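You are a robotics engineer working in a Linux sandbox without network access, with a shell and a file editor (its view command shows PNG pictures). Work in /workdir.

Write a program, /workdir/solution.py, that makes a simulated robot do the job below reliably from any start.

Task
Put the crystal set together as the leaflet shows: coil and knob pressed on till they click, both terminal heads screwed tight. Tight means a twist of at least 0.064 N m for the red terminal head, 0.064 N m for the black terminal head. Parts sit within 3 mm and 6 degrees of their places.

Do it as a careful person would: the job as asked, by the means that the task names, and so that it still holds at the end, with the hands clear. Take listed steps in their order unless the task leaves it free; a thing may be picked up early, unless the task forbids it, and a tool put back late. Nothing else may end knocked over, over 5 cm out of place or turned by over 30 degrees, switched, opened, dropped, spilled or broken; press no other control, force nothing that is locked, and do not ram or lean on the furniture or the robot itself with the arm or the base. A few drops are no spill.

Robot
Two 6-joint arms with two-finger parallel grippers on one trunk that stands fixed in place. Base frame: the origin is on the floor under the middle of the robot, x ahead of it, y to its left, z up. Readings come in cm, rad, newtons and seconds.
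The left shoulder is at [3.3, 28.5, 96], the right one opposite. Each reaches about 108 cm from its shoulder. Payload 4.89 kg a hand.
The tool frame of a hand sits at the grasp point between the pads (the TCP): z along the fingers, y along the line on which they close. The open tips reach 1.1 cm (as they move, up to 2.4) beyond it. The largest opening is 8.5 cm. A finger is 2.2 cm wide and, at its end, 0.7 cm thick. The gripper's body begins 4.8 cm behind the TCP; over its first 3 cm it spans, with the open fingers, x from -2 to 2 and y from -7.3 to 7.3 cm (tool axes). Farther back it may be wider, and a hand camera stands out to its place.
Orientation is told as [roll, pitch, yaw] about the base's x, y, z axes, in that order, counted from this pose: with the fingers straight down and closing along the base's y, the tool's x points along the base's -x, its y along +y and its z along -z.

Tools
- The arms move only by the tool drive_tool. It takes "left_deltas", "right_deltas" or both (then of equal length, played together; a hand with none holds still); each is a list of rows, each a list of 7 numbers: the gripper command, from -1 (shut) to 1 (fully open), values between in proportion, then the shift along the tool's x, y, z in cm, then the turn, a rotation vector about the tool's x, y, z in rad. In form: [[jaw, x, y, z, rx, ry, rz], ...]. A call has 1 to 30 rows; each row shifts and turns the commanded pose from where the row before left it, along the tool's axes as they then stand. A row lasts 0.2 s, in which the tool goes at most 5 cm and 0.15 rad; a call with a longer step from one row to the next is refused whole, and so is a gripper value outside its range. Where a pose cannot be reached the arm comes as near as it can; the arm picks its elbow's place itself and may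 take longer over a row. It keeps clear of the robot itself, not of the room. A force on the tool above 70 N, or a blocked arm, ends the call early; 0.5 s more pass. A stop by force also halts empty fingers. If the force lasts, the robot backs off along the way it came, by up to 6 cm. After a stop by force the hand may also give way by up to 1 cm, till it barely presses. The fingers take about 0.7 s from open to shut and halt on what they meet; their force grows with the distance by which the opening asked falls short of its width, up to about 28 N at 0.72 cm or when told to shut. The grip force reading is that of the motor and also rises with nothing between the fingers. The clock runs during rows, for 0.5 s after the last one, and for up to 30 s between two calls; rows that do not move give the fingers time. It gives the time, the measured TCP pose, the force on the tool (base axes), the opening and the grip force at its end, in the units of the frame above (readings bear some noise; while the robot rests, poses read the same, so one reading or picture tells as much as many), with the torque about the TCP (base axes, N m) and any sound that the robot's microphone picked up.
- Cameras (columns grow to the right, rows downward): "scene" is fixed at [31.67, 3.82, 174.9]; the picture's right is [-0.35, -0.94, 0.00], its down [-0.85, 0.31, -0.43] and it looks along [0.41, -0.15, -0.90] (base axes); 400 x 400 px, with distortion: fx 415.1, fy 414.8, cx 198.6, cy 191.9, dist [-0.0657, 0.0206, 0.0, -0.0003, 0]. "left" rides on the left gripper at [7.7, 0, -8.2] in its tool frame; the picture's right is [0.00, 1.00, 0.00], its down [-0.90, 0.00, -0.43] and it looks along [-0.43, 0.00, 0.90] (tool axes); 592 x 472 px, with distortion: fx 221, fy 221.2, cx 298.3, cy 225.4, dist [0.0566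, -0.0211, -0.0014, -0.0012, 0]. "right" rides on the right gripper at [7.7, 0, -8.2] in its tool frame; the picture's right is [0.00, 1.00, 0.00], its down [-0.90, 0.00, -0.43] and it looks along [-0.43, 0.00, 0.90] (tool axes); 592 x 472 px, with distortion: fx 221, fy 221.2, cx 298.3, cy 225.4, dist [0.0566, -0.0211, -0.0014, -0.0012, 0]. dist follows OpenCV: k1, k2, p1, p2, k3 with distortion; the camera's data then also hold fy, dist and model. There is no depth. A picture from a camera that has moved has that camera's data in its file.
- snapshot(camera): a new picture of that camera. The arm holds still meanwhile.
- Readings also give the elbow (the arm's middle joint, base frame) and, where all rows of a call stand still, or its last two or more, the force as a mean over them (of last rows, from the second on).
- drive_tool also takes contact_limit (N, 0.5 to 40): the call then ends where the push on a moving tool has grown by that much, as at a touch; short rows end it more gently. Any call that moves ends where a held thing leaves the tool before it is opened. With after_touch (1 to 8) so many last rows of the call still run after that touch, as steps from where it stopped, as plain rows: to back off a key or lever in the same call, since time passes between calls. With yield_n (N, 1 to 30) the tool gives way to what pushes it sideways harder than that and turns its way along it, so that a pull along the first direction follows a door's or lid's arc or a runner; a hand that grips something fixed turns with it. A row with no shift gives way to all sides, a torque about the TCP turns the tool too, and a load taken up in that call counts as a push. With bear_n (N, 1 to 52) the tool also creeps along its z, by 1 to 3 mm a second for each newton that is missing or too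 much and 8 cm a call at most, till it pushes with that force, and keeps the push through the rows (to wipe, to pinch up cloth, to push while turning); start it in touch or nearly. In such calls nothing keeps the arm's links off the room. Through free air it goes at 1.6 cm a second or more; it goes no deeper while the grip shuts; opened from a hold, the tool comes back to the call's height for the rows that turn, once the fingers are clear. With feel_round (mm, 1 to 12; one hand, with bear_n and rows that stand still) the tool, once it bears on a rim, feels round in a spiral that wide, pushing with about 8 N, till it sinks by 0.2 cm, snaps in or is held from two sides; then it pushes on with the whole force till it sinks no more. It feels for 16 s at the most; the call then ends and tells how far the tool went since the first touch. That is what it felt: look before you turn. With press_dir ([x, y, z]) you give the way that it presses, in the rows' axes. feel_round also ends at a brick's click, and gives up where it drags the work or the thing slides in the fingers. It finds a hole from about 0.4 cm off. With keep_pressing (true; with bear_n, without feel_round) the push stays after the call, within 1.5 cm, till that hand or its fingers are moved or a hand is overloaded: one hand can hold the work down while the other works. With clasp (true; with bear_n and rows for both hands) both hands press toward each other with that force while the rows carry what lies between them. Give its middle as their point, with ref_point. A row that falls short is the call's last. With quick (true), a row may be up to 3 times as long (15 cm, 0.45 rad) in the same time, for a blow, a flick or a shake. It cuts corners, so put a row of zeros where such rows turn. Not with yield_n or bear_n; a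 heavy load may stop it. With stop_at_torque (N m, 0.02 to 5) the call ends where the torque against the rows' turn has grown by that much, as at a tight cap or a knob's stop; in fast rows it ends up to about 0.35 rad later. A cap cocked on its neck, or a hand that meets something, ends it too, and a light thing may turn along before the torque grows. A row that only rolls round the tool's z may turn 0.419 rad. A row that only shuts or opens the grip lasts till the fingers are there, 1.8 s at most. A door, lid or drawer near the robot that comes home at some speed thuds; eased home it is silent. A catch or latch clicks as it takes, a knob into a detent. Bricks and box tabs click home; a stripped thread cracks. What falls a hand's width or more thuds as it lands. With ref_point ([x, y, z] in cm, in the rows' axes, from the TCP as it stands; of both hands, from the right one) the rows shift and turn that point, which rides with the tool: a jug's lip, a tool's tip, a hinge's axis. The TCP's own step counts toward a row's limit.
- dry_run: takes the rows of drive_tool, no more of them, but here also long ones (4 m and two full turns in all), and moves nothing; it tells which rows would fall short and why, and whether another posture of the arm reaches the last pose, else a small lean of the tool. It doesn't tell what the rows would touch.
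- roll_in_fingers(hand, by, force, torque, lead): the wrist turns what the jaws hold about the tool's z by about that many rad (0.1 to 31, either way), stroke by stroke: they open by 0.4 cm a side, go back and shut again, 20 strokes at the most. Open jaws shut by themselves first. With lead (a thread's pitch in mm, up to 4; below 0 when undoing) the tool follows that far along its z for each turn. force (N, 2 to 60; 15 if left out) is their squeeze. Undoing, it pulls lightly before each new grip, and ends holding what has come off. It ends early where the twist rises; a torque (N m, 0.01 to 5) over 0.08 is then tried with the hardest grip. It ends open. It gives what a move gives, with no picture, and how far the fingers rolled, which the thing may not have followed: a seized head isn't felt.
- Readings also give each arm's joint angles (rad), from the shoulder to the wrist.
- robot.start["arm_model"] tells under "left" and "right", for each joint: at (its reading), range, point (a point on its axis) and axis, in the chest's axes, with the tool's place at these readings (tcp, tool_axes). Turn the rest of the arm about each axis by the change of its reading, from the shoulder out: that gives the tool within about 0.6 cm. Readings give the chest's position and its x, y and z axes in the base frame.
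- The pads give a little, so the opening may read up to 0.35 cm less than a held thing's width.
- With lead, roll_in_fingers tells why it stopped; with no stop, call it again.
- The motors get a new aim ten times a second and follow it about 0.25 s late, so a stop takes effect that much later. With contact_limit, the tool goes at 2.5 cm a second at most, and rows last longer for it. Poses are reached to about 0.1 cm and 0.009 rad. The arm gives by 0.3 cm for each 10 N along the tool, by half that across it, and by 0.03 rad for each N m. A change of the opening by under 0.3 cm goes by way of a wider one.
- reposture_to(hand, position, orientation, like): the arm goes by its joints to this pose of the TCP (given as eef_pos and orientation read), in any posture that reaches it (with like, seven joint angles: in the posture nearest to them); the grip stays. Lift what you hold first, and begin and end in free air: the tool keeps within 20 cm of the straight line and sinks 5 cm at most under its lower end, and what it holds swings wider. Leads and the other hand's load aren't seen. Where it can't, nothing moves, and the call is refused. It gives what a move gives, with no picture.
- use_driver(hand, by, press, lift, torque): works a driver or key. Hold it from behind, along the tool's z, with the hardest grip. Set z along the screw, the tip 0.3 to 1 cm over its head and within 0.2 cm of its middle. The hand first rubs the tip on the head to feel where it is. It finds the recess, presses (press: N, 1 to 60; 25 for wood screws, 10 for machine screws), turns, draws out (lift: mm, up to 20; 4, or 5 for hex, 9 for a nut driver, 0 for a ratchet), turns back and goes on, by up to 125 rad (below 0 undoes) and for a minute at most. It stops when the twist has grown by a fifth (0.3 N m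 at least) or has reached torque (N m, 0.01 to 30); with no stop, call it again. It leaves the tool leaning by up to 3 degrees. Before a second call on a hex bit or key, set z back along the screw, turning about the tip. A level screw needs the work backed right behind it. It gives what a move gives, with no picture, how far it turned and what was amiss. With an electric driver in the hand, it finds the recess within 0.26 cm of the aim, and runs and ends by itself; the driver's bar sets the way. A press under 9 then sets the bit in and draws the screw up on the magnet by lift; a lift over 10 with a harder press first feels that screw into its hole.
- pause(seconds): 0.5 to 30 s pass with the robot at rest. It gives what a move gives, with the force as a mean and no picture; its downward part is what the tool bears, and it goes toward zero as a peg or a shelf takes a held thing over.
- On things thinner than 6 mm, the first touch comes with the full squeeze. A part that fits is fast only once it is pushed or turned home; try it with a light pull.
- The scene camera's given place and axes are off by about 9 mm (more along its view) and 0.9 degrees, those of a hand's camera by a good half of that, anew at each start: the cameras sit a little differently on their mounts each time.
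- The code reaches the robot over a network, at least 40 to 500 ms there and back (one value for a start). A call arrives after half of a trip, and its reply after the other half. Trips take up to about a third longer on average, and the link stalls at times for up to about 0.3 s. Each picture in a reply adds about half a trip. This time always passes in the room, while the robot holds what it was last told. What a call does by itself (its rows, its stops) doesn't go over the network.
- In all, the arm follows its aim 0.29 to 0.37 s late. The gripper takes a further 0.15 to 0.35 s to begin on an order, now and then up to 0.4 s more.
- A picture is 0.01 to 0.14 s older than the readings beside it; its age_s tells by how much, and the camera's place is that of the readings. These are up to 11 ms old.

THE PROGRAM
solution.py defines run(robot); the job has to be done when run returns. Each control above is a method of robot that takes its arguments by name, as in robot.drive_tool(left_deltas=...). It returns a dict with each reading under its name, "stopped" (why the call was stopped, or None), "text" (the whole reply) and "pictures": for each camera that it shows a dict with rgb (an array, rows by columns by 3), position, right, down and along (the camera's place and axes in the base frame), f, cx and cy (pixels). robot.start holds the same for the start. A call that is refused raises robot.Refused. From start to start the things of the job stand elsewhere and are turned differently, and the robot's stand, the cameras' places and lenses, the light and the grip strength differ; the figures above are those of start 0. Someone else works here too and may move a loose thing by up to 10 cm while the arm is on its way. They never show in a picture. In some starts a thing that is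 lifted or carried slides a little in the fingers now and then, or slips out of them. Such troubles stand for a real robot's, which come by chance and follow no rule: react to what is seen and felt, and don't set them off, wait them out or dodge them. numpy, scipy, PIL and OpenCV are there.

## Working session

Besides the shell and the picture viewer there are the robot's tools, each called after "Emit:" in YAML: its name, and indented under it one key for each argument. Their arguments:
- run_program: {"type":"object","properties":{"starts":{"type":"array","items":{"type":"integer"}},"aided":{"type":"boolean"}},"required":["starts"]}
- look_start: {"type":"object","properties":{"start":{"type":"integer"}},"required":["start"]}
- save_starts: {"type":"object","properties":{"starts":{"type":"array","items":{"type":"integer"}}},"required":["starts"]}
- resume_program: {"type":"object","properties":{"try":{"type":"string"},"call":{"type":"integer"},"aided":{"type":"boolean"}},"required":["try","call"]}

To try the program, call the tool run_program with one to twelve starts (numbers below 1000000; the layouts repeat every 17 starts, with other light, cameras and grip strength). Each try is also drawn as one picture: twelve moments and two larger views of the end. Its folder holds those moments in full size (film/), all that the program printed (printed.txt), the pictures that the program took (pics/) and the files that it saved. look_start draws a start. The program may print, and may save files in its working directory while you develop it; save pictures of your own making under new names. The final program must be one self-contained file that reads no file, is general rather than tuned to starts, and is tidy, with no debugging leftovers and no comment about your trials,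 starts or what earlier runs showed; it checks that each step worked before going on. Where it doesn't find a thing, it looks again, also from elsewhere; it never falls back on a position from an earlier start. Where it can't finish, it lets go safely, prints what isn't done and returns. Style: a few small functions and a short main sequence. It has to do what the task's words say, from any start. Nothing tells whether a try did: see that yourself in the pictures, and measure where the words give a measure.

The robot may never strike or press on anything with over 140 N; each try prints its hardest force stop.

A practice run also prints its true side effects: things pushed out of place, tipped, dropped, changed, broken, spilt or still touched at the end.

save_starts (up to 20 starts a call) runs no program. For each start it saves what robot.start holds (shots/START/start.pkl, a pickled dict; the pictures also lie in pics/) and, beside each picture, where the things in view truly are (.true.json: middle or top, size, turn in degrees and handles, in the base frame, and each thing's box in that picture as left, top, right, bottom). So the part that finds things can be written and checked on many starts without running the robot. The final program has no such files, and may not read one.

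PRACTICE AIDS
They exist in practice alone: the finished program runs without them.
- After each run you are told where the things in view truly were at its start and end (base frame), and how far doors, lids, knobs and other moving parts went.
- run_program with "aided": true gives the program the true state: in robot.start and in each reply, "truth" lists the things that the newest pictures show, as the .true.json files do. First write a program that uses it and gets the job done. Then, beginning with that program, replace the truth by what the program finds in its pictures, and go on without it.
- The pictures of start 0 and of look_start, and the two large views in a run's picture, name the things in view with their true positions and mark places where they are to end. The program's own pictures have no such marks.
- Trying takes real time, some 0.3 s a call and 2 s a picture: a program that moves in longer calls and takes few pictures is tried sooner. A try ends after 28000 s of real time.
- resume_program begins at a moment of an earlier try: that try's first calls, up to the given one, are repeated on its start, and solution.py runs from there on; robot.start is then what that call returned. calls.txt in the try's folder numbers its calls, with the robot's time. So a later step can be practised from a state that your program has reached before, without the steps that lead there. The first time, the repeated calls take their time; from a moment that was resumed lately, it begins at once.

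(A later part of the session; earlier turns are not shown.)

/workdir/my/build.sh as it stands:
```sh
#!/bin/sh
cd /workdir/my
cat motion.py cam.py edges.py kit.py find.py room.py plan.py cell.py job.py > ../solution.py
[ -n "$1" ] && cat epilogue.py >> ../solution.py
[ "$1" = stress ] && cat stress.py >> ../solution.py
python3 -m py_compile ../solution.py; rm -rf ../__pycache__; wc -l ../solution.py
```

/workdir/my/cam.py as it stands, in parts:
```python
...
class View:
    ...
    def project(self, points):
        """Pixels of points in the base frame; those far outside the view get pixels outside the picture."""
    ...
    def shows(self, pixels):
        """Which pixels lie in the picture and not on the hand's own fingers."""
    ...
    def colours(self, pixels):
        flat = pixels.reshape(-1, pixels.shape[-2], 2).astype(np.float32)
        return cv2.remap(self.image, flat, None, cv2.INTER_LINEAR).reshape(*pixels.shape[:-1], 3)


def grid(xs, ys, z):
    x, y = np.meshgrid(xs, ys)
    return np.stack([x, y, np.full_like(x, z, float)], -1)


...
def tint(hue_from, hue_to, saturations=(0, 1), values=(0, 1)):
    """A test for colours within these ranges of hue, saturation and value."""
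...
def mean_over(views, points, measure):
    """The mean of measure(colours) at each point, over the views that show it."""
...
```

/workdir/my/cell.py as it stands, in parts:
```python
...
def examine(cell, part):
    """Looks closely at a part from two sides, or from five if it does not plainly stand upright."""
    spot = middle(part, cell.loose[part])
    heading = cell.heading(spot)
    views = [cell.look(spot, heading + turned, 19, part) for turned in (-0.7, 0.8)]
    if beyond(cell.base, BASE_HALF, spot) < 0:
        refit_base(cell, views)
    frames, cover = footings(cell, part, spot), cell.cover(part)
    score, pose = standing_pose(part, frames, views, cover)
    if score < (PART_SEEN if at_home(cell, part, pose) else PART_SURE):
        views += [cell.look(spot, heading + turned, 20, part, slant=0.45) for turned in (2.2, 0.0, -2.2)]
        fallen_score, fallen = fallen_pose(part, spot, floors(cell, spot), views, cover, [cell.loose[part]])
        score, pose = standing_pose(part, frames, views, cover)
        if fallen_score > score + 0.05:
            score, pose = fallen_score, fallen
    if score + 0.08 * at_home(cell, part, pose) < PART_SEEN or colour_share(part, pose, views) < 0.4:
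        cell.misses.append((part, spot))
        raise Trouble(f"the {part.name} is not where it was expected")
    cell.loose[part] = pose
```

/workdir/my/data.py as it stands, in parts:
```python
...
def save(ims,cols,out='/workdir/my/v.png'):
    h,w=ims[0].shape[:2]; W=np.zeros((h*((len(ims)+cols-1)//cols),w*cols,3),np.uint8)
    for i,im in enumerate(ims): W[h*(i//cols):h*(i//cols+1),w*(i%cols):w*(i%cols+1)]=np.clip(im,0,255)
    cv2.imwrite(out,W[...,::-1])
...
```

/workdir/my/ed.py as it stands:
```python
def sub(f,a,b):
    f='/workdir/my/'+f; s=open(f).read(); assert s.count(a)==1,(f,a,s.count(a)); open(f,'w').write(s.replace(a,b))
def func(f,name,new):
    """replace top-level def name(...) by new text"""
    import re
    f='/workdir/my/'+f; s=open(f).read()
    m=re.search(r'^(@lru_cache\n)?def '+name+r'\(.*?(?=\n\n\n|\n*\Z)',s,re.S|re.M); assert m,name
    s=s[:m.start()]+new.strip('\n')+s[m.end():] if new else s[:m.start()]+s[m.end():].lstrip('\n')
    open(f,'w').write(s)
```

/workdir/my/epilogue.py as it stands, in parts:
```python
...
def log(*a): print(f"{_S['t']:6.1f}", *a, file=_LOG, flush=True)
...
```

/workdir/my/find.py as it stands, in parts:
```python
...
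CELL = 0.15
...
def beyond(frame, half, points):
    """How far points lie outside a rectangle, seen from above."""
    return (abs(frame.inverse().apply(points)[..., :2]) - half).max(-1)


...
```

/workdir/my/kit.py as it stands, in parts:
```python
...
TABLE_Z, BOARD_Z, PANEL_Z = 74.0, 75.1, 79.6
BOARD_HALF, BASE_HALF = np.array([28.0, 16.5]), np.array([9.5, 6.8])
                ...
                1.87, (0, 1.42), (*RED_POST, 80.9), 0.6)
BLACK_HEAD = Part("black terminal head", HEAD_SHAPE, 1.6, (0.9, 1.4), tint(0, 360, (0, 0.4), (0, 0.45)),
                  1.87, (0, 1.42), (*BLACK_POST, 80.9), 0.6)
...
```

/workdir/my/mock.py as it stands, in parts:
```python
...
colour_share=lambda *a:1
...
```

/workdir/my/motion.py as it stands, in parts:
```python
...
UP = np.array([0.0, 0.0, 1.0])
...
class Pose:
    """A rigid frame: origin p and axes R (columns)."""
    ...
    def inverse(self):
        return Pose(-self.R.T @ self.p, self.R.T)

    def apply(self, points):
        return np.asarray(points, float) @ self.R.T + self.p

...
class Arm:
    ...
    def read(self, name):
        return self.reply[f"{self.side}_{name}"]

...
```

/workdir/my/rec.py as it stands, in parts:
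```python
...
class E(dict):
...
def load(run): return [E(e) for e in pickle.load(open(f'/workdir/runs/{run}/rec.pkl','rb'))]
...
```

```bash
cd /workdir/my; cat epilogue.py; cat stress.py; cat rec.py; cat cases.py; cat t_survey.py; cat t12.py; cat mock.py; cat lg fl; ls /workdir /workdir/* | head -80; df -h /workdir | tail -1
```

```text
# ================= DEV ONLY
import sys, time, traceback, pickle
_run = run
_NAMES = {'red terminal head': RED_HEAD, 'black terminal head': BLACK_HEAD, 'cream skirted knob': KNOB, 'crystal cup': CUP,
          'glass tube': TUBE, 'whisker cap': CAP, 'green ring coil': COIL}
_S = dict(t=0, truth={}, cell=None, n=0, pics=0, rec=[])
_LOG = open('log.txt', 'w')
def _f(v, n=2): return '[' + ' '.join(f'{x:.{n}f}' for x in np.ravel(v)) + ']'
def log(*a): print(f"{_S['t']:6.1f}", *a, file=_LOG, flush=True)
def _tr(name):
    t = _S['truth'].get(name)
    return '' if not t else f"TRUE {t['centre']} yaw {t['yaw']} tilt {t['tilt']} z {t['foot_top_z']} (t={t['t']})"
def _tp(part): return _tr([n for n, p in _NAMES.items() if p is part][0])
def _stack():
    f, out = sys._getframe(2), []
    while f and len(out) < 3:
        n = f.f_code.co_name
        if n not in ('drive', 'go', 'wrapped', '<listcomp>', 'call', '_stack'): out.append(n)
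        f = f.f_back
    return '<'.join(out)
class _Proxy:
    def __init__(s, r):
        s.r, s.start, s.Refused = r, r.start, r.Refused
    def __getattr__(s, name):
        def call(**k):
            r = getattr(s.r, name)(**k); _S['t'] = r.get('time_s', _S['t']); _S['n'] += 1
            c = _S['cell']; h = c.arm.side
            if name == 'snapshot':
                for t in r.get('truth', []) or []: _S['truth'][t['name']] = dict(t, t=_S['t'])
                p = dict(r['pictures'][k['camera']]); p['png'] = cv2.imencode('.png', p.pop('rgb'))[1].tobytes()
                _S['rec'].append(dict(cam=k['camera'], pic=p, t=_S['t'], where=_stack(), gap=c.arm.gap, truth=r.get('truth'), mount=c.mounts[k['camera']].copy(),
                    held=c.held and c.held.name, grip=c.held and (c.grip.tool.p, c.grip.tool.R), base=c.base and (c.base.p, c.base.R), board=c.board and (c.board.p, c.board.R),
                    places={p.name: (q.p, q.R) for p, q in c.places().items()}))
                log(f"#{_S['n']} snap {len(_S['rec'])-1}", _stack(), ('held ' + _f(middle(c.held, c.held_pose)) + ' ' + _tp(c.held)) if c.held else '')
            else:
                o = {a: (round(float(b), 2) if np.isscalar(b) else '') for a, b in k.items() if 'deltas' not in a}
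                x = [l[:150] for l in r['text'].split('\n') if not l.startswith(('left_', 'left j', 'right_', 'right j', 'chest', 'time_s', 'truth'))]
                log(f"#{_S['n']}", h[0], _stack(), len(k.get(h + '_deltas', [])), o or '', _f(r[h + '_eef_pos']), _f(r[h + '_orientation']), 'F', _f(r[h + '_force'], 1),
                    'T', _f(r[h + '_wrist_torque']), 'gap', r[h + '_finger_gap'], r[h + '_grasp_force'], *x)
            return r
        return call
def _wrap(name, after):
    f = globals()[name]
    def wrapped(*a, **k):
        t = time.process_time()
        try: r = f(*a, **k)
        except Trouble as e:
            log('!! TROUBLE in', name, e); raise
        try: m = after(r, *a, **k)
        except Exception as e: m = 'LOGERR ' + repr(e)
        if m is not None: log('>>', name, f'({time.process_time()-t:.1f}s)', m)
        return r
    globals()[name] = wrapped
def _pose(part, p): return f"{part.name} mid {_f(middle(part, p))} foot z {p.p[2]:.2f} tilt {math.degrees(p.tilt):.0f} yaw {math.degrees(p.yaw):.0f}"
def _base(c): return f"{_f(c.base.p[:2])} {math.degrees(c.base.yaw):.1f} {_tr('crystal set')}"
def _in(n): return any(f.function == n for f in __import__('inspect').stack(0))
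_wrap('standing_pose', lambda r, part, *a, **k: None if _in('survey') else f'{r[0]:.2f} ' + _pose(part, r[1]))
_wrap('fallen_pose', lambda r, part, *a, **k: f'{r[0]:.2f} ' + _pose(part, r[1]))
_wrap('colour_share', lambda r, *a: None if sys._getframe(2).f_code.co_name == 'resight' else f'{r:.2f}')
_wrap('support', lambda r, *a: None if sys._getframe(2).f_code.co_name in ('<genexpr>', 'fit_base', 'resight', 'notice_slide') else f'{r:.2f}')
_wrap('likeliest_pose', lambda r, c, part, v: _pose(part, r) + ' ' + _tp(part))
_wrap('examine', lambda r, c, part: _pose(part, c.loose[part]) + ' ' + _tp(part) + ' home ' + _f(middle(part, c.home(part))))
_wrap('sight_base', lambda r, c, *a: _base(c) + ' mount ' + _f(c.mounts[c.arm.side], 3))
_wrap('refit_base', lambda r, c, v: _base(c))
_wrap('plan', lambda r, c, part: 'NONE' if not r else f"{part.name} {r.side} cost {r.cost:.2f} grip {r.grip.cost:.2f} w {r.grip.width} {_f(tool_angles(r.grip.tool.R))} {_f(r.grip.tool.p)} goal {_f(r.goal.p)} tilt {r.goal.tilt:.1f}")
_wrap('best_strokes', lambda r, *a: f"{r[0]} lean {tool_angles(r[1].tool.R)[1]:.2f} span {r[3]-r[2]:.2f}")
_wrap('grasp', lambda r, c, part, m: _pose(part, c.loose[part]))
_wrap('lower', lambda r, c, goal, *a: f"{c.held.name} off {_f(c.held_pose.p - goal.p)}")
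_wrap('press_home', lambda r, c: f"{c.held.name} clicks {c.arm.clicks} foot {c.held_pose.p[2]:.2f}")
_ns = notice_slide
def notice_slide(c, v):
    g = c.grip; _ns(c, v)
    if g is not c.grip: log('!! SLIDE', c.held.name, _f(g.tool.step_to(c.grip.tool)), 'now', _f(middle(c.held, c.held_pose)), _tp(c.held))
_wrap('resight', lambda r, c, part, *a: f'{part.name} {r[0]:.2f} {r[1]:.2f}')
_wrap('tighten', lambda r, *a: str(r))
for _n in ('survey', 'advance', 'insert', 'screw_tight', 'let_go', 'confirm'): _wrap(_n, lambda r, *a: None)
_init = Cell.__init__
def _new(s, r): _S['cell'] = s; _init(s, r)
Cell.__init__ = _new
def run(robot):
    try: _run(_Proxy(robot))
    except Exception:
        log(traceback.format_exc()); print(traceback.format_exc()[-300:])
    pickle.dump(_S['rec'], open('rec.pkl', 'wb'))
    print('time', _S['t'], 'calls', _S['n'], 'cpu', round(time.process_time()))


# ================= DEV ONLY: deliberate drops
import random
_dropped = set()
_travel = Cell.travel
def _t(s, goal, gap=None, tolerance=1.5):
    if s.held and s.held not in _dropped and _in('insert'):
        _dropped.add(s.held); arm = s.arm
        rnd = random.Random(int(arm.tool.p[0] * 1000))
        load = s.grip.tool.inverse().apply(body(s.held))
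        poses = route(arm.side, arm.aim, goal, arm.gap_asked, s.blocks() + [block(Pose([0, 0, 0]), 0, 0, 199, 199, BOARD_Z + TUBE.height)], load)[:28]
        k = rnd.randint(1, max(len(poses) - 2, 1)); poses = poses[:k + 5]
        jaw = 2 * (s.grip.width + 0.8) / FULL_GAP - 1
        rows = [[-1.0 if i < k else jaw] + [round(float(v), 5) for v in a.step_to(b)] for i, (a, b) in enumerate(zip([arm.aim] + poses, poses))]
        arm.reply = s.robot.drive_tool(**{arm.side + '_deltas': rows}); arm.aim = arm.tool; arm.gap_asked = s.grip.width + 0.8
        log('!! DROP', s.held.name, k, len(poses)); print('drop', s.held.name)
        raise Trouble('dropped')
    _travel(s, goal, gap, tolerance)
Cell.travel = _t
THREAD_LENGTH = 0.0
def screw_tight(c, head): c.fast.add(head)
_put = put_on
def put_on(c, part):
    t = _S['t']
    try: _put(c, part); print('OK', part.name, round(_S['t'] - t))
    except Trouble as e:
        print('FAILED', part.name); log('!! FAILED', part.name); let_go(c); c.loose.pop(part, None)
        if part in SEARCH_ORDER: globals()['SEARCH_ORDER'] = tuple(p for p in SEARCH_ORDER if p is not part)
        if part is TUBE: raise
ATTEMPTS = 9
"""load(run) -> list of recorded views (dev)."""
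import pickle,sys,os,re,math,time
sys.path.insert(0,'/workdir/my'); import data
import numpy as np, cv2
src=''.join(open('/workdir/my/'+f+'.py').read() for f in 'motion cam edges kit find room plan cell job'.split())
exec(src)
N={'red terminal head': RED_HEAD, 'black terminal head': BLACK_HEAD, 'cream skirted knob': KNOB, 'crystal cup': CUP,'glass tube': TUBE, 'whisker cap': CAP, 'green ring coil': COIL}
P={p.name:p for p in LEAFLET_ORDER}
class E(dict):
    def __missing__(e,k):
        if k=='rgb': return cv2.imdecode(np.frombuffer(e['pic']['png'],np.uint8),1)
        if k=='view': return View(dict(e['pic'],rgb=e['rgb']),e['mount'].copy(),None if e['cam']=='scene' else e['gap'])
        if k=='T': return {(N[t['name']].name if t['name'] in N else t['name']):t for t in (e['truth'] or [])}
        if k=='B': return e['base'] and Pose(*e['base'])
        if k=='PL': return {P[n]:Pose(*q) for n,q in e['places'].items()}
        raise KeyError(k)
def load(run): return [E(e) for e in pickle.load(open(f'/workdir/runs/{run}/rec.pkl','rb'))]
def ls(R):
    for i,e in enumerate(R): print(i,e['t'],e['cam'][0],e['where'],e['held'] or '')
crop=data.overlay; save=data.save
"""Lost-part cases: each survey after the first, with the part that was sought."""
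exec(open('/workdir/my/rec.py').read())
import glob
def surveys(R):
    out=[]; i=0
    while i<len(R):
        if all(j<len(R) and R[j]['where'].startswith('snapshot<look<survey') for j in range(i,i+6)): out.append(i); i+=6
        else: i+=1
    return out
def truth_of(R,i,n=9):
    T={}
    for e in R[max(i-30,0):i+n]: T.update(e['T'])
    return T
if __name__=='__main__':
    C=[]; os.makedirs('/workdir/my/cases',exist_ok=True)
    for run in sorted(glob.glob('/workdir/runs/020*')+glob.glob('/workdir/runs/019*')+glob.glob('/workdir/runs/018*')):
        run=run.split('/')[-1]; R=load(run); seen={}
        for i in surveys(R):
            lost=[p for p in LEAFLET_ORDER if p not in R[i]['PL']]
            key=(tuple(p.name for p in lost))
            seen[key]=seen.get(key,0)+1
            if seen[key]<=3 and i+9<len(R): C.append(dict(run=run,i=i,lost=key,n=seen[key],T=truth_of(R,i))); pickle.dump([dict(e) for e in R[i:i+15]],open(f'/workdir/my/cases/{run}_{i}.pkl','wb'))
        print(run,{tuple(n[:5] for n in k):v for k,v in seen.items() if len(k)<7})
    pickle.dump(C,open('/workdir/my/cases.pkl','wb')); print(len(C))
exec(open('my/t_plan.py').read().split('for i in sorted')[0])
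for i in [int(a) for a in sys.argv[1:]] or sorted(data.dirs()):
    d=data.load(i,View); c=Cell(R); c.mounts=d['mounts']; c.board=Pose(*d['board']); T=d['truth']
    Q=[e['view'] for e in d['log'] if e['cam']=='right' and e['tag'] in('survey','base')]
    c.look=lambda *a:Q.pop(0)
    t0=time.time(); survey(c)
    tb=T['teal job board']
    s=f"{i} {time.time()-t0:.0f}s board {(c.board.p[:2]-tb['centre'][:2]).round(1)} {wrap(2*(c.board.yaw-math.radians(tb['yaw'])))/2*57.3:.1f} base {(c.base.p[:2]-T['crystal set']['centre'][:2]).round(2)} "
    for n,p in N.items(): s+=f"{np.linalg.norm(middle(p,c.loose[p])[:2]-T[n]['centre'][:2]):.2f} "
    s+=f"coil yaw {wrap(2*(c.loose[COIL].yaw-math.radians(T['green ring coil']['yaw'])))/2*57.3:.0f} holder {c.board.inverse().apply(T['green ring coil']['centre'])[:2].round(1)}"
    print(s,flush=True)
exec(open('/workdir/my/rec.py').read())
import glob,collections
H=collections.defaultdict(list); W=collections.defaultdict(list)
for run in sorted(glob.glob('/workdir/runs/01[789]*')+glob.glob('/workdir/runs/020*')):
    if not os.path.exists(run+'/rec.pkl'): continue
    R=load(run.split('/')[-1]); n=collections.Counter()
    for e in R:
        if not ('examine' in e['where'] or 'confirm' in e['where'] or 'pick' in e['where']) or e['held']: continue
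        T=e['T']; v=None
        for p in LEAFLET_ORDER:
            t=T.get(p.name)
            if not t or t['tilt']>2 or n[p]>25: continue
            pose=Pose([*t['centre'][:2],t['foot_top_z'][0]],turn('z',math.radians(t['yaw'])))
            if p in(CUP,TUBE) and CAP.name in T and T[CAP.name]['centre'][2]>83: continue
            if p is CUP and TUBE.name in T and T[TUBE.name]['centre'][2]>81: continue
            v=v or e['view']
            m=middle(p,pose); px=v.project(m)
            if np.linalg.norm(px-[298,250])>90 or np.linalg.norm(v.camera.p-m)>23: continue
            r,h=p.rim; pts=(pose@p.shape.frame).apply(ring(.75*r,.9*h)[:,:3]); px=v.project(pts); ok=v.shows(px)
            if ok.mean()<.9: continue
            n[p]+=1; c=v.colours(px); H[p].append(np.median(hsv(c),axis=1)); W[p].append((p.colour(c).mean(),run[-2:],round(e['t']),H[p][-1].round(2).tolist()))
for p in LEAFLET_ORDER:
    h=np.array(H[p]); h[:,0]=(h[:,0]+60)%360-60
    print(p.name,len(h),'pct 1,10,50,90,99'); print(np.percentile(h,[1,10,50,90,99],axis=0).T.round(2))
    print([(round(a,2),b,c,[round(x,2) for x in d]) for a,b,c,d in sorted(W[p])[:5]])
import sys,os; sys.path.insert(0,'/workdir/my'); import data
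os.makedirs('/tmp/mock',exist_ok=True); os.chdir('/tmp/mock')
exec(open('/workdir/solution.py').read())
i=int(sys.argv[1]); d=data.loadc(i,View,Pose); T=d['truth']
pic=dict(d['log'][1]['pic']); pic['rgb']=d['log'][1]['rgb']; del pic['png']
class Mock:
    class Refused(Exception): pass
    def __init__(s):
        s.p={'left':Pose([52,18,109],tool_axes(0)),'right':Pose([62,-21,103],tool_axes(0))}; s.g={'left':8.5,'right':8.5}; s.t=0; s.tq=0; s.roll=0
        s.start=dict(s.reply(),pictures={'scene':pic})
    def reply(s,stopped=None,text=''):
        r=dict(time_s=s.t,stopped=stopped,text=text)
        for h,p in s.p.items():
            y,l,ro=tool_angles(p.R); r.update({h+'_eef_pos':p.p.tolist(),h+'_orientation':[ro,-l,y],h+'_force':[0,0,0],h+'_wrist_torque':[0,0,s.tq],h+'_finger_gap':s.g[h],h+'_grasp_force':0})
        return r
    def snapshot(s,camera): return dict(pictures={camera:pic})
    def drive_tool(s,**k):
        h=[a[:-7] for a in k if 'deltas' in a][0]; rows=np.array(k[h+'_deltas']); assert 0<len(rows)<=30; st=None
        for r in rows:
            assert np.linalg.norm(r[1:4])<=5 and (np.linalg.norm(r[4:])<=.15 or (not r[1:6].any() and abs(r[6])<.419)),r
            s.p[h]=s.p[h].stepped(r[1:]); s.t+=.2
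            assert posture(h,s.p[h]).length<81.5 and abs(posture(h,s.p[h]).wrist_angle)<3.0,posture(h,s.p[h])
            if "stop_at_torque" in k:
                s.roll+=np.linalg.norm(r[4:])
                if s.roll>38: st='torque'; s.tq=.2; s.roll=0; break
        s.t+=.8
        g=(rows[-1,0]+1)*4.25
        s.g[h]=max(g,s.w) if g<s.g[h] else g
        return s.reply(st,'heard: snap' if k.get('bear_n',0)>10 else '')
    w=0
M=Mock()
def fake_survey(c):
    c.board=d['board']; c.base=d['base']['right']
    for n,p in _NAMES.items():
        t=T[n]
        if p not in c.fitted: c.loose[p]=resting(p,np.array(t['centre']),t['foot_top_z'][0],turn('z',math.radians(t['yaw']))@turn('x',math.radians(t['tilt'])))
survey=fake_survey
find_board=lambda v:d['board']
fit=lambda sh,pose,*a,**k:pose
support=lambda *a:.8
colour_share=lambda *a:1
fit_base=lambda b,v,*a:(.8,b,v[0].mount)
def standing_pose(part,*a): return .8,_S['cell'].loose[part]
_p=grasp
def grasp(c,part,m): M.w=m.grip.width; _p(c,part,m)
run(M)
#!/bin/bash
# lg RUN_DIR [from_t to_t]: compact log
awk -v a=${2:-0} -v b=${3:-99999} '{ if ($3=="support") { n++; last=$0 } else { if ($1+0>=a && $1+0<=b) { if (n==1) print last; print }; n=0 } }' /workdir/runs/$1/log.txt | sed -e 's/terminal head/head/' -e 's/stopped in row/STOP row/' -e 's/(\(right\|left\) hand): //' -e 's/; the commanded pose.*//' -e 's/([0-9.]*s) //' -e 's/<advance\(<put_on\)\?//' -e "s/{'contact_limit': \([0-9.]*\)}/cl\1/" -e "s/'press_dir': ''//" -e 's/the force on the tool changed by as much as was asked/touch/' -e 's/ (t=[0-9.]*)//' -e 's/the \(right\|left\) tool went since the first touch/went/'
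#!/bin/bash
# fl RUN name n: survey and examine results for one part
grep "likeliest_pose.*$2\|examine.*$2\|DROP $2" /workdir/runs/$1/log.txt | grep -v TROUBLE | sed -e 's/terminal head/head/' -e 's/([0-9.]*s) //' -e 's/ (t=[0-9.]*)//' -e 's/ home.*//' -e 's/likeliest_pose/lk/' | head -${3:-4} | cut -c1-200
/workdir/solution.py

/workdir:
my
pics
runs
shots
solution.py
start0

/workdir/my:
ba0.py
ba1.py
build.sh
cal.pkl
cal8.npy
cal8b.npy
cam.py
cases
cases.pkl
cases.py
cell.py
data.py
dev.py
e1.py
e2.py
e3.py
e4.py
e5.py
e6.py
e7.py
e8.py
ed.py
edges.py
epilogue.py
find.py
fl
job.py
kit.py
leaf.png
lg
lib0.py
m1.py
mock.py
mont.py
motion.py
plan.py
reach.py
rec.py
room.py
scenes.png
stress.py
t10.py
t11.py
t12.py
t2.py
t3.py
t4.py
t5.py
t6.py
t7.py
t8.py
t9.py
t_plan.py
t_survey.py
truth.py
v.png
v2.png
vis0.py

/workdir/pics:

/workdir/runs:
002_start1
004_start8
005_start8
006_start8
007_start8
/dev/vda        252G  6.2G   75G   8% /
```

```bash
cd /workdir/my; python3 - <<'E'
exec(open('/workdir/my/ed.py').read())
sub('kit.py','tint(0, 360, (0, 0.4), (0, 0.45))','tint(0, 360, (0, 0.45), (0, 0.45))')
sub('cell.py','colour_share(part, pose, views) < 0.4:','colour_share(part, pose, views) < 0.3:')
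E
./build.sh dev; cd /workdir; time python3 my/mock.py 46 | tail -3; my/build.sh
```

```text
1470 ../solution.py
The crystal set is put together.
time 531.9999999999922 calls 317 cpu 24
1383 ../solution.py
real	0m24.191s
user	0m23.824s
sys	0m0.507s
```

Emit:
run_program:
  starts: [105,108,110,115]
  aided: false

```text
start 105: the program ran to its end; ended at 634 s after 321 calls; force stops 0; side effects: none; picture: runs/021_start105/film.png
truly, at the start (base frame, cm): crystal set middle [77.7, 9.3, 78.3], turned -102.0 degrees; crystal cup middle [61.9, -4.0, 75.2], turned -72.0 degrees; glass tube middle [54.2, 12.2, 77.1], turned 5.0 degrees; whisker cap middle [64.7, 23.7, 78.0], turned -45.0 degrees; green ring coil middle [90.2, -0.4, 79.8], turned -45.0 degrees; cream skirted knob middle [68.7, -7.8, 76.1], turned 180.0 degrees; red terminal head middle [76.3, -12.1, 75.9], turned 44.0 degrees; black terminal head middle [48.8, 19.2, 75.9], turned 176.0 degrees; yellow duster middle [66.5, 58.5, 75.8]; blue t-shirt middle [44.9, 43.2, 78.8]; wash basket middle [43.8, 41.0, 76.5], turned -135.0 degrees; crystal set leaflet middle [97.9, 31.7, 87.3], turned -31.0 degrees; teal job board middle [74.2, 8.5, 75.8], turned -45.0 degrees
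truly, at the end (base frame, cm): crystal set middle [77.6, 9.1, 78.3], turned -101.0 degrees; crystal cup middle [80.4, 13.8, 80.9], turned -83.0 degrees; glass tube middle [80.4, 13.8, 81.9], turned -6.0 degrees; whisker cap middle [80.4, 13.8, 84.2], turned -56.0 degrees; green ring coil middle [80.6, 4.6, 84.3], turned -101.0 degrees; cream skirted knob middle [74.7, 8.8, 81.3], turned -161.0 degrees; red terminal head middle [74.7, 16.6, 81.2], turned 59.0 degrees; black terminal head middle [72.0, 3.3, 81.2], turned 61.0 degrees; blue t-shirt middle [44.9, 43.2, 78.8]; wash basket middle [43.8, 41.0, 76.5], turned -135.0 degrees
Trying again: the red terminal head has been moved.
The crystal set is put together.

start 108: the program ran to its end; ended at 721 s after 309 calls; force stops 0; side effects: none; picture: runs/021_start108/film.png
truly, at the start (base frame, cm): crystal set middle [81.0, 13.7, 78.3], turned 145.0 degrees; crystal cup middle [67.9, -9.9, 75.2], turned 153.0 degrees; glass tube middle [76.4, 1.3, 77.1], turned -46.0 degrees; whisker cap middle [68.2, 20.2, 78.0], turned -45.0 degrees; green ring coil middle [93.7, -3.9, 79.8], turned -45.0 degrees; cream skirted knob middle [78.0, -18.2, 76.1], turned 150.0 degrees; red terminal head middle [68.4, -0.1, 75.9], turned -51.0 degrees; black terminal head middle [58.9, -4.0, 74.8], turned 64.0 degrees; blue t-shirt middle [48.4, 39.6, 78.8]; wash basket middle [47.4, 37.5, 76.5], turned -135.0 degrees; yellow duster middle [70.0, 55.0, 75.8]; crystal set leaflet middle [96.6, 28.6, 87.3], turned -50.0 degrees
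truly, at the end (base frame, cm): crystal set middle [81.0, 13.6, 78.3], turned 145.0 degrees; crystal cup middle [84.2, 9.1, 80.9], turned 87.0 degrees; glass tube middle [84.2, 9.2, 81.9], turned -96.0 degrees; whisker cap middle [84.2, 9.2, 84.2], turned -50.0 degrees; green ring coil middle [75.7, 12.7, 84.3], turned -35.0 degrees; cream skirted knob middle [82.0, 16.4, 81.3], turned 175.0 degrees; red terminal head middle [89.1, 13.3, 81.2], turned -39.0 degrees; black terminal head middle [78.0, 21.1, 81.2], turned 14.0 degrees; blue t-shirt middle [48.4, 39.6, 78.8]; wash basket middle [47.4, 37.5, 76.5], turned -135.0 degrees
The crystal set is put together.

start 110: the program ran to its end; ended at 670 s after 336 calls; force stops 0; side effects: none; picture: runs/021_start110/film.png
truly, at the start (base frame, cm): crystal set middle [79.1, 0.4, 78.3], turned -46.0 degrees; crystal cup middle [69.5, -2.8, 76.3], turned -178.0 degrees; glass tube middle [56.0, 6.0, 77.1], turned 21.0 degrees; whisker cap middle [68.3, 14.4, 78.0], turned -46.0 degrees; green ring coil middle [93.4, -10.1, 79.8], turned -46.0 degrees; cream skirted knob middle [85.8, -18.4, 76.1], turned -91.0 degrees; red terminal head middle [63.5, 15.4, 75.9], turned -113.0 degrees; black terminal head middle [59.0, -11.0, 74.8], turned 80.0 degrees; blue t-shirt middle [48.4, 32.6, 78.8]; wash basket middle [47.4, 30.4, 76.5], turned -135.0 degrees; yellow duster middle [70.0, 47.9, 75.8]; teal job board middle [77.6, -1.0, 75.8], turned -46.0 degrees
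truly, at the end (base frame, cm): crystal set middle [79.0, 0.3, 78.3], turned -46.0 degrees; crystal cup middle [76.7, 5.3, 80.9], turned 160.0 degrees; glass tube middle [76.7, 5.2, 81.9], turned 51.0 degrees; whisker cap middle [76.7, 5.2, 84.2], turned -47.0 degrees; green ring coil middle [84.4, 0.3, 84.3], turned -46.0 degrees; cream skirted knob middle [77.6, -2.2, 81.3], turned -71.0 degrees; red terminal head middle [71.1, 2.1, 81.2], turned -75.0 degrees; black terminal head middle [80.6, -7.6, 81.2], turned 65.0 degrees; blue t-shirt middle [48.4, 32.6, 78.8]; wash basket middle [47.4, 30.4, 76.5], turned -135.0 degrees
Trying again: the crystal cup is not where it was expected.
The crystal set is put together.

start 115: the program ran to its end; ended at 809 s after 390 calls; force stops 0; side effects: none; picture: runs/021_start115/film.png
truly, at the start (base frame, cm): crystal set middle [78.6, 16.1, 78.3], turned 84.0 degrees; crystal cup middle [65.2, -1.6, 76.3], turned 29.0 degrees; glass tube middle [61.2, 9.2, 77.1], turned 102.0 degrees; whisker cap middle [64.7, 23.7, 78.0], turned -45.0 degrees; green ring coil middle [90.2, -0.4, 79.8], turned -45.0 degrees; cream skirted knob middle [77.1, -11.4, 76.1], turned 135.0 degrees; red terminal head middle [84.8, -0.1, 75.9], turned -114.0 degrees; black terminal head middle [58.2, -1.1, 74.8], turned -78.0 degrees; blue t-shirt middle [44.9, 43.2, 78.8]; wash basket middle [43.8, 41.0, 76.5], turned -135.0 degrees; teal job board middle [74.2, 8.5, 75.8], turned -45.0 degrees; yellow duster middle [66.5, 58.5, 75.8]
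truly, at the end (base frame, cm): crystal set middle [78.4, 16.2, 78.3], turned 82.0 degrees; crystal cup middle [75.9, 11.2, 80.9], turned 52.0 degrees; glass tube middle [75.9, 11.2, 81.9], turned 125.0 degrees; whisker cap middle [75.8, 11.2, 84.2], turned -52.0 degrees; green ring coil middle [75.1, 20.4, 84.3], turned 82.0 degrees; cream skirted knob middle [81.2, 16.6, 81.3], turned 165.0 degrees; red terminal head middle [81.8, 8.8, 81.2], turned -107.0 degrees; black terminal head middle [83.6, 22.3, 81.2], turned -86.0 degrees; blue t-shirt middle [44.9, 43.2, 78.8]; wash basket middle [43.8, 41.0, 76.5], turned -135.0 degrees
Trying again: stopped in row 10 (left hand): the held thing left the tool; the commanded pose is now the measured one.
The crystal set is put together.
```

View /workdir/runs/021_start115/film.png

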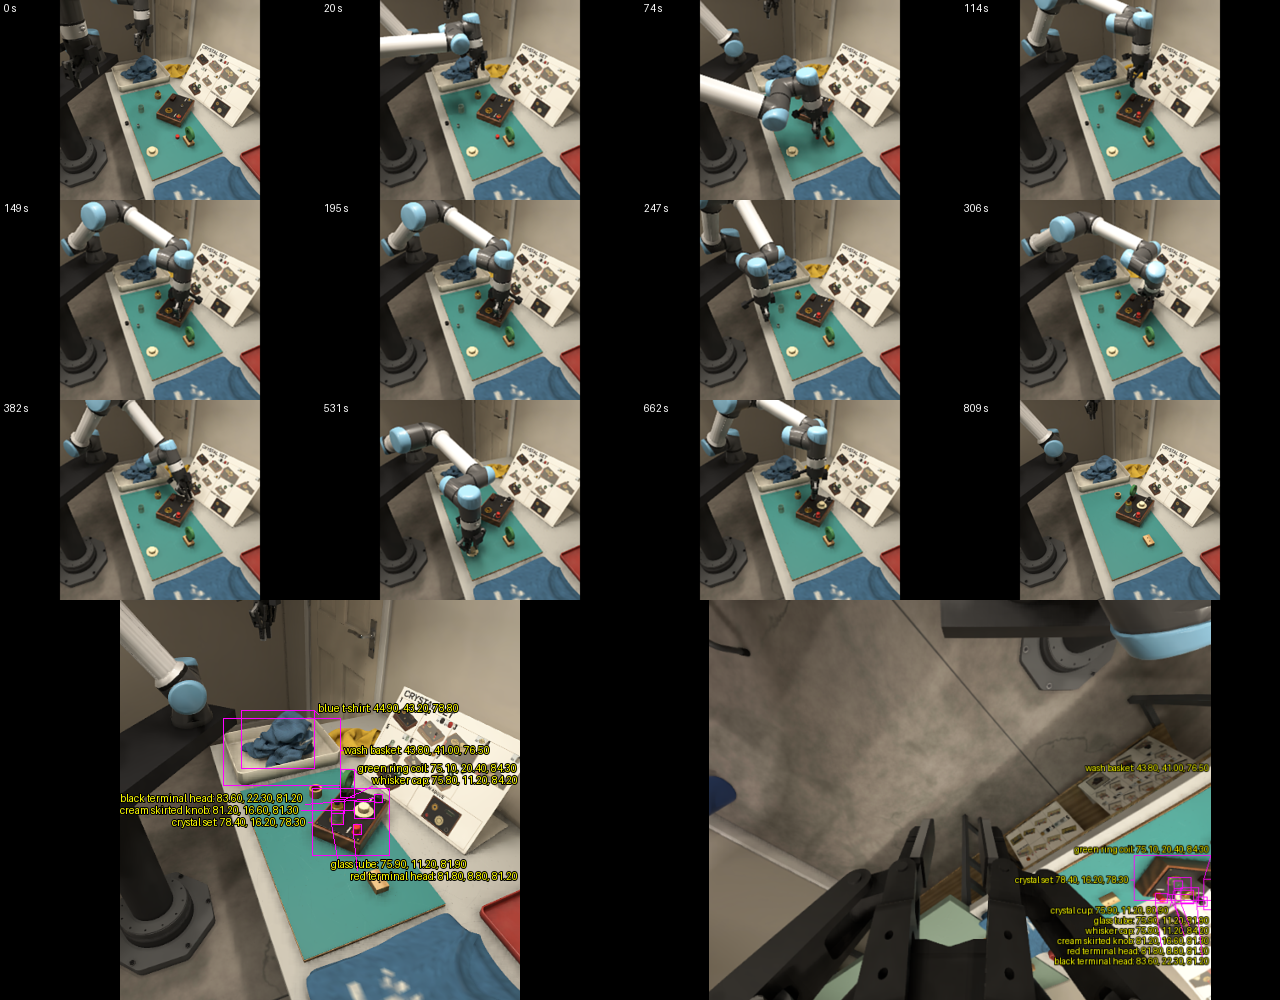

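```bash
cd /workdir; ls runs/021_start115 runs/021_start115/film
```

```text
runs/021_start115:
calls.txt
film
film.png
pics
printed.txt
solution.py

runs/021_start115/film:
00_0s.png
01_20s.png
02_74s.png
03_114s.png
04_149s.png
05_195s.png
06_247s.png
07_306s.png
08_382s.png
09_531s.png
10_662s.png
11_809s.png
```

```bash
cd /workdir
cat > my/t13.py <<'E'
exec(open('/workdir/my/rec.py').read())
C=pickle.load(open('/workdir/my/cases.pkl','rb'))
def get(c): return [E(e) for e in pickle.load(open(f"/workdir/my/cases/{c['run']}_{c['i']}.pkl",'rb'))]
first={}
for c in C: first.setdefault(c['run'],c)
def same(c):
    a,b=get(first[c['run']])[:6],get(c)[:6]
    if a[0]['cam']!=b[0]['cam']: return 99
    return [round(float(np.linalg.norm(np.array(x['pic']['position'])-y['pic']['position'])),1) for x,y in zip(a,b)]
if __name__=='__main__':
  for k,c in enumerate(C):
    if c is first[c['run']]: continue
    s=same(c)
    if s==99 or np.median(s)>3: continue
    print(k,c['run'],c['i'],[n[:5] for n in c['lost']],c['n'],s,[(c['T'][n]['centre'],c['T'][n]['tilt']) for n in c['lost'] if n in c['T']][:2])
E
python3 my/t13.py; cat my/data.py | sed -n 1,60p
```

```text
9 018_start53 43 ['black'] 3 [0.6, 1.6, 1.4, 1.5, 1.1, 10.3] [([93.4, -5.0, 75.9], 0)]
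14 018_start55 77 ['whisk'] 3 [1.2, 1.1, 1.3, 1.2, 1.4, 4.9] [([71.6, -15.3, 76.6], 57)]
15 018_start55 123 ['coil'] 1 [1.4, 1.2, 1.2, 1.3, 1.4, 5.0] [([90.2, -14.5, 79.8], 0)]
21 018_start60 46 ['black'] 3 [0.5, 1.3, 1.3, 1.1, 1.0, 13.5] [([95.3, -5.5, 75.9], 0)]
25 018_start61 55 ['knob'] 3 [0.3, 0.7, 0.6, 0.8, 0.5, 0.6] [([30.6, -42.3, 75.7], 16)]
29 018_start62 58 ['knob'] 3 [1.6, 1.2, 0.9, 1.0, 1.4, 19.4] [([99.0, -12.6, 76.1], 0)]
33 018_start63 50 ['red t'] 3 [1.9, 1.9, 1.2, 2.0, 1.5, 16.7] [([62.2, -3.0, 76.1], 90)]
40 019_start67 27 ['black'] 1 [2.7, 2.5, 2.8, 2.6, 3.4, 4.5] [([94.8, -3.2, 75.9], 0)]
42 019_start67 74 ['glass'] 1 [2.3, 2.5, 2.7, 2.5, 1.9, 16.2] [([79.2, 10.6, 77.1], 0)]
61 020_start80 61 ['black'] 2 [0.8, 0.8, 1.3, 1.5, 0.8, 12.4] [([77.0, 18.9, 75.9], 0)]
65 020_start80 191 ['black', 'knob'] 3 [1.0, 1.0, 1.2, 1.6, 0.6, 12.5] [([77.0, 18.9, 75.9], 0), ([70.2, -10.4, 76.1], 180)]
66 020_start80 279 ['black', 'knob', 'cryst'] 1 [0.9, 1.0, 1.2, 1.5, 0.6, 12.5] [([77.0, 18.9, 75.9], 0), ([70.2, -10.4, 76.1], 180)]
70 020_start80 409 ['black', 'knob', 'cryst', 'glass'] 2 [0.9, 1.0, 1.1, 1.3, 0.7, 12.7] [([77.0, 18.9, 75.9], 0), ([70.2, -10.4, 76.1], 180)]
75 020_start87 48 ['black'] 1 [1.0, 2.0, 2.4, 1.5, 2.2, 13.4] [([93.4, -0.8, 75.9], 0)]
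78 020_start87 104 ['cryst'] 2 [1.0, 1.9, 2.6, 1.1, 2.4, 13.3] [([68.1, -1.3, 80.4], 90)]
82 020_start87 234 ['cryst', 'glass'] 3 [1.3, 1.7, 2.3, 1.4, 2.5, 13.3] [([68.1, -1.3, 80.4], 90), ([73.4, -3.4, 81.9], 0)]
86 020_start88 58 ['knob'] 1 [2.0, 1.2, 17.0, 1.3, 1.5, 22.6] [([74.0, 7.0, 81.6], 22)]
90 020_start88 188 ['knob', 'cryst'] 2 [1.7, 1.0, 16.9, 1.3, 1.4, 22.7] [([74.0, 7.0, 81.6], 22), ([60.9, 8.3, 75.8], 90)]
93 020_start88 286 ['knob', 'glass'] 2 [1.8, 1.3, 1.2, 1.6, 1.3, 22.6] [([74.0, 7.0, 81.6], 22), ([77.1, 13.5, 81.8], 4)]
112 020_start95 48 ['black'] 2 [1.6, 1.0, 1.2, 0.7, 0.6, 3.5] [([48.0, -52.0, 75.9], 0)]
115 020_start95 106 ['knob'] 3 [1.8, 1.0, 1.5, 0.7, 0.8, 3.5] [([57.4, -40.3, 81.6], 21)]
117 020_start95 194 ['knob', 'cryst'] 2 [2.0, 0.8, 1.0, 1.0, 0.4, 3.6] [([57.4, -40.3, 81.6], 22), ([43.0, -42.8, 75.8], 90)]
121 020_start95 330 ['knob', 'cryst', 'whisk'] 2 [1.8, 1.1, 1.4, 0.5, 0.8, 3.9] [([57.9, -40.2, 81.6], 24), ([43.0, -42.8, 75.8], 90)]
125 020_start95 460 ['knob', 'cryst', 'whisk', 'coil'] 3 [1.8, 0.7, 1.0, 0.5, 0.7, 1.2] [([57.9, -40.2, 81.6], 24), ([43.0, -42.8, 75.8], 90)]
import pickle,glob,re,sys,time
import numpy as np, cv2
def dirs():
    D={}
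    for f in sorted(glob.glob('/workdir/runs/01[2-4]_start*/data.pkl')): D[int(re.search(r'start(\d+)',f).group(1))]=f
    return D
def load(i,View):
    d=pickle.load(open(dirs()[i],'rb')); mounts={c:np.zeros(6) for c in('left','right','scene')}
    for e in d['log']:
        p=dict(e['pic']); p['rgb']=cv2.imdecode(np.frombuffer(p.pop('png'),np.uint8),1)
        e['view']=View(p,mounts[e['cam']],None if e['cam']=='scene' else 8.5); e['rgb']=p['rgb']
    d['mounts']=mounts; d['truth']=d['log'][-1]['truth']
    return d
def save(ims,cols,out='/workdir/my/v.png'):
    h,w=ims[0].shape[:2]; W=np.zeros((h*((len(ims)+cols-1)//cols),w*cols,3),np.uint8)
    for i,im in enumerate(ims): W[h*(i//cols):h*(i//cols+1),w*(i%cols):w*(i%cols+1)]=np.clip(im,0,255)
    cv2.imwrite(out,W[...,::-1])
def loadc(i,View,Pose):
    d=load(i,View); C=pickle.load(open('/workdir/my/cal.pkl','rb'))[i]
    for c in('left','right'): d['mounts'][c][:]=C['mounts'][c]
    d['base']={c:Pose(*b) for c,b in C['base'].items()}; d['board']=Pose(*C['board'])
    d['V']=lambda c,*tags:[e['view'] for e in d['log'] if c in(e['cam'],None) and e['tag'] in tags]
    return d
def overlay(v,pts,centre,s,size=400):
    u=v.project(np.array(centre,float)); k=size/s
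    M=np.array([[k,0,size/2-k*u[0]],[0,k,size/2-k*u[1]]])
    im=cv2.warpAffine(v.image,M,(size,size),flags=cv2.INTER_CUBIC)
    for p in (v.project(pts) if len(pts) else []): cv2.circle(im,tuple(int(round(a)) for a in M@[*p,1]),1,(255,0,255),-1)
    return im
```

```bash
cd /workdir; cat > my/t14.py <<'E'
exec(open('/workdir/my/t13.py').read().split("if __name__")[0])
def state(c):
    R=get(c); last=R[9] if len(R)>9 else R[-1]
    V=[]
    for e in R[:6]:
        v=e['view']; v.mount=R[9]['mount'].copy() if R[9]['cam']==e['cam'] else v.mount; V.append(v)
    return V,Pose(*last['board']),Pose(*last['base']),last['PL']
def change(old,new,po,pn):
    tot=cnt=0
    for a,b in zip(old,new):
        if np.linalg.norm(a.given.p-b.given.p)>4: continue
        u,w=a.project(po),b.project(pn); seen=a.shows(u)&b.shows(w)
        d=np.linalg.norm(np.log((a.colours(u)+30)/(b.colours(w)+30)),axis=-1)
        d=cv2.blur(d,(3,3))
        tot=tot+seen*(d*d/(d*d+0.2**2)); cnt=cnt+seen
    return tot/np.maximum(cnt,1)
if __name__=='__main__':
  ims=[]
  for k in map(int,sys.argv[1:]):
    c=C[k]; V0,B0,b0,_=state(first[c['run']]); V,B,b,PL=state(c)
    for v in V0: v.mount=V[0].mount
    pts=B.apply(grid(np.arange(-36,36,CELL),np.arange(-27,22,CELL),0))
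    onb,onB=beyond(b,BASE_HALF,pts)<0,beyond(B,BOARD_HALF,pts)<0
    pts=pts+UP*(np.where(onb,PANEL_Z,np.where(onB,BOARD_Z,TABLE_Z))+0.8)[...,None]
    po=np.where((beyond(b,BASE_HALF,pts)<2)[...,None],(b0@b.inverse()).apply(pts),pts)
    ch=change(V0,V,po,pts)
    im=np.dstack([mean_over(V,pts,lambda x:x[...,i]) for i in range(3)]).astype(np.uint8).copy()
    m=np.repeat((ch*255)[...,None],3,2).astype(np.uint8).copy()
    for n in c['lost']:
        if n in c['T']:
            q=B.inverse().apply(c['T'][n]['centre']); cv2.circle(m,(int((q[0]+36)/CELL),int((q[1]+27)/CELL)),22,(255,0,0),1)
    ims+=[im[::-1],m[::-1]]
  save(ims,4)
E
python3 my/t14.py 14 70 82 90 93 125
```

```text
(no output)
```

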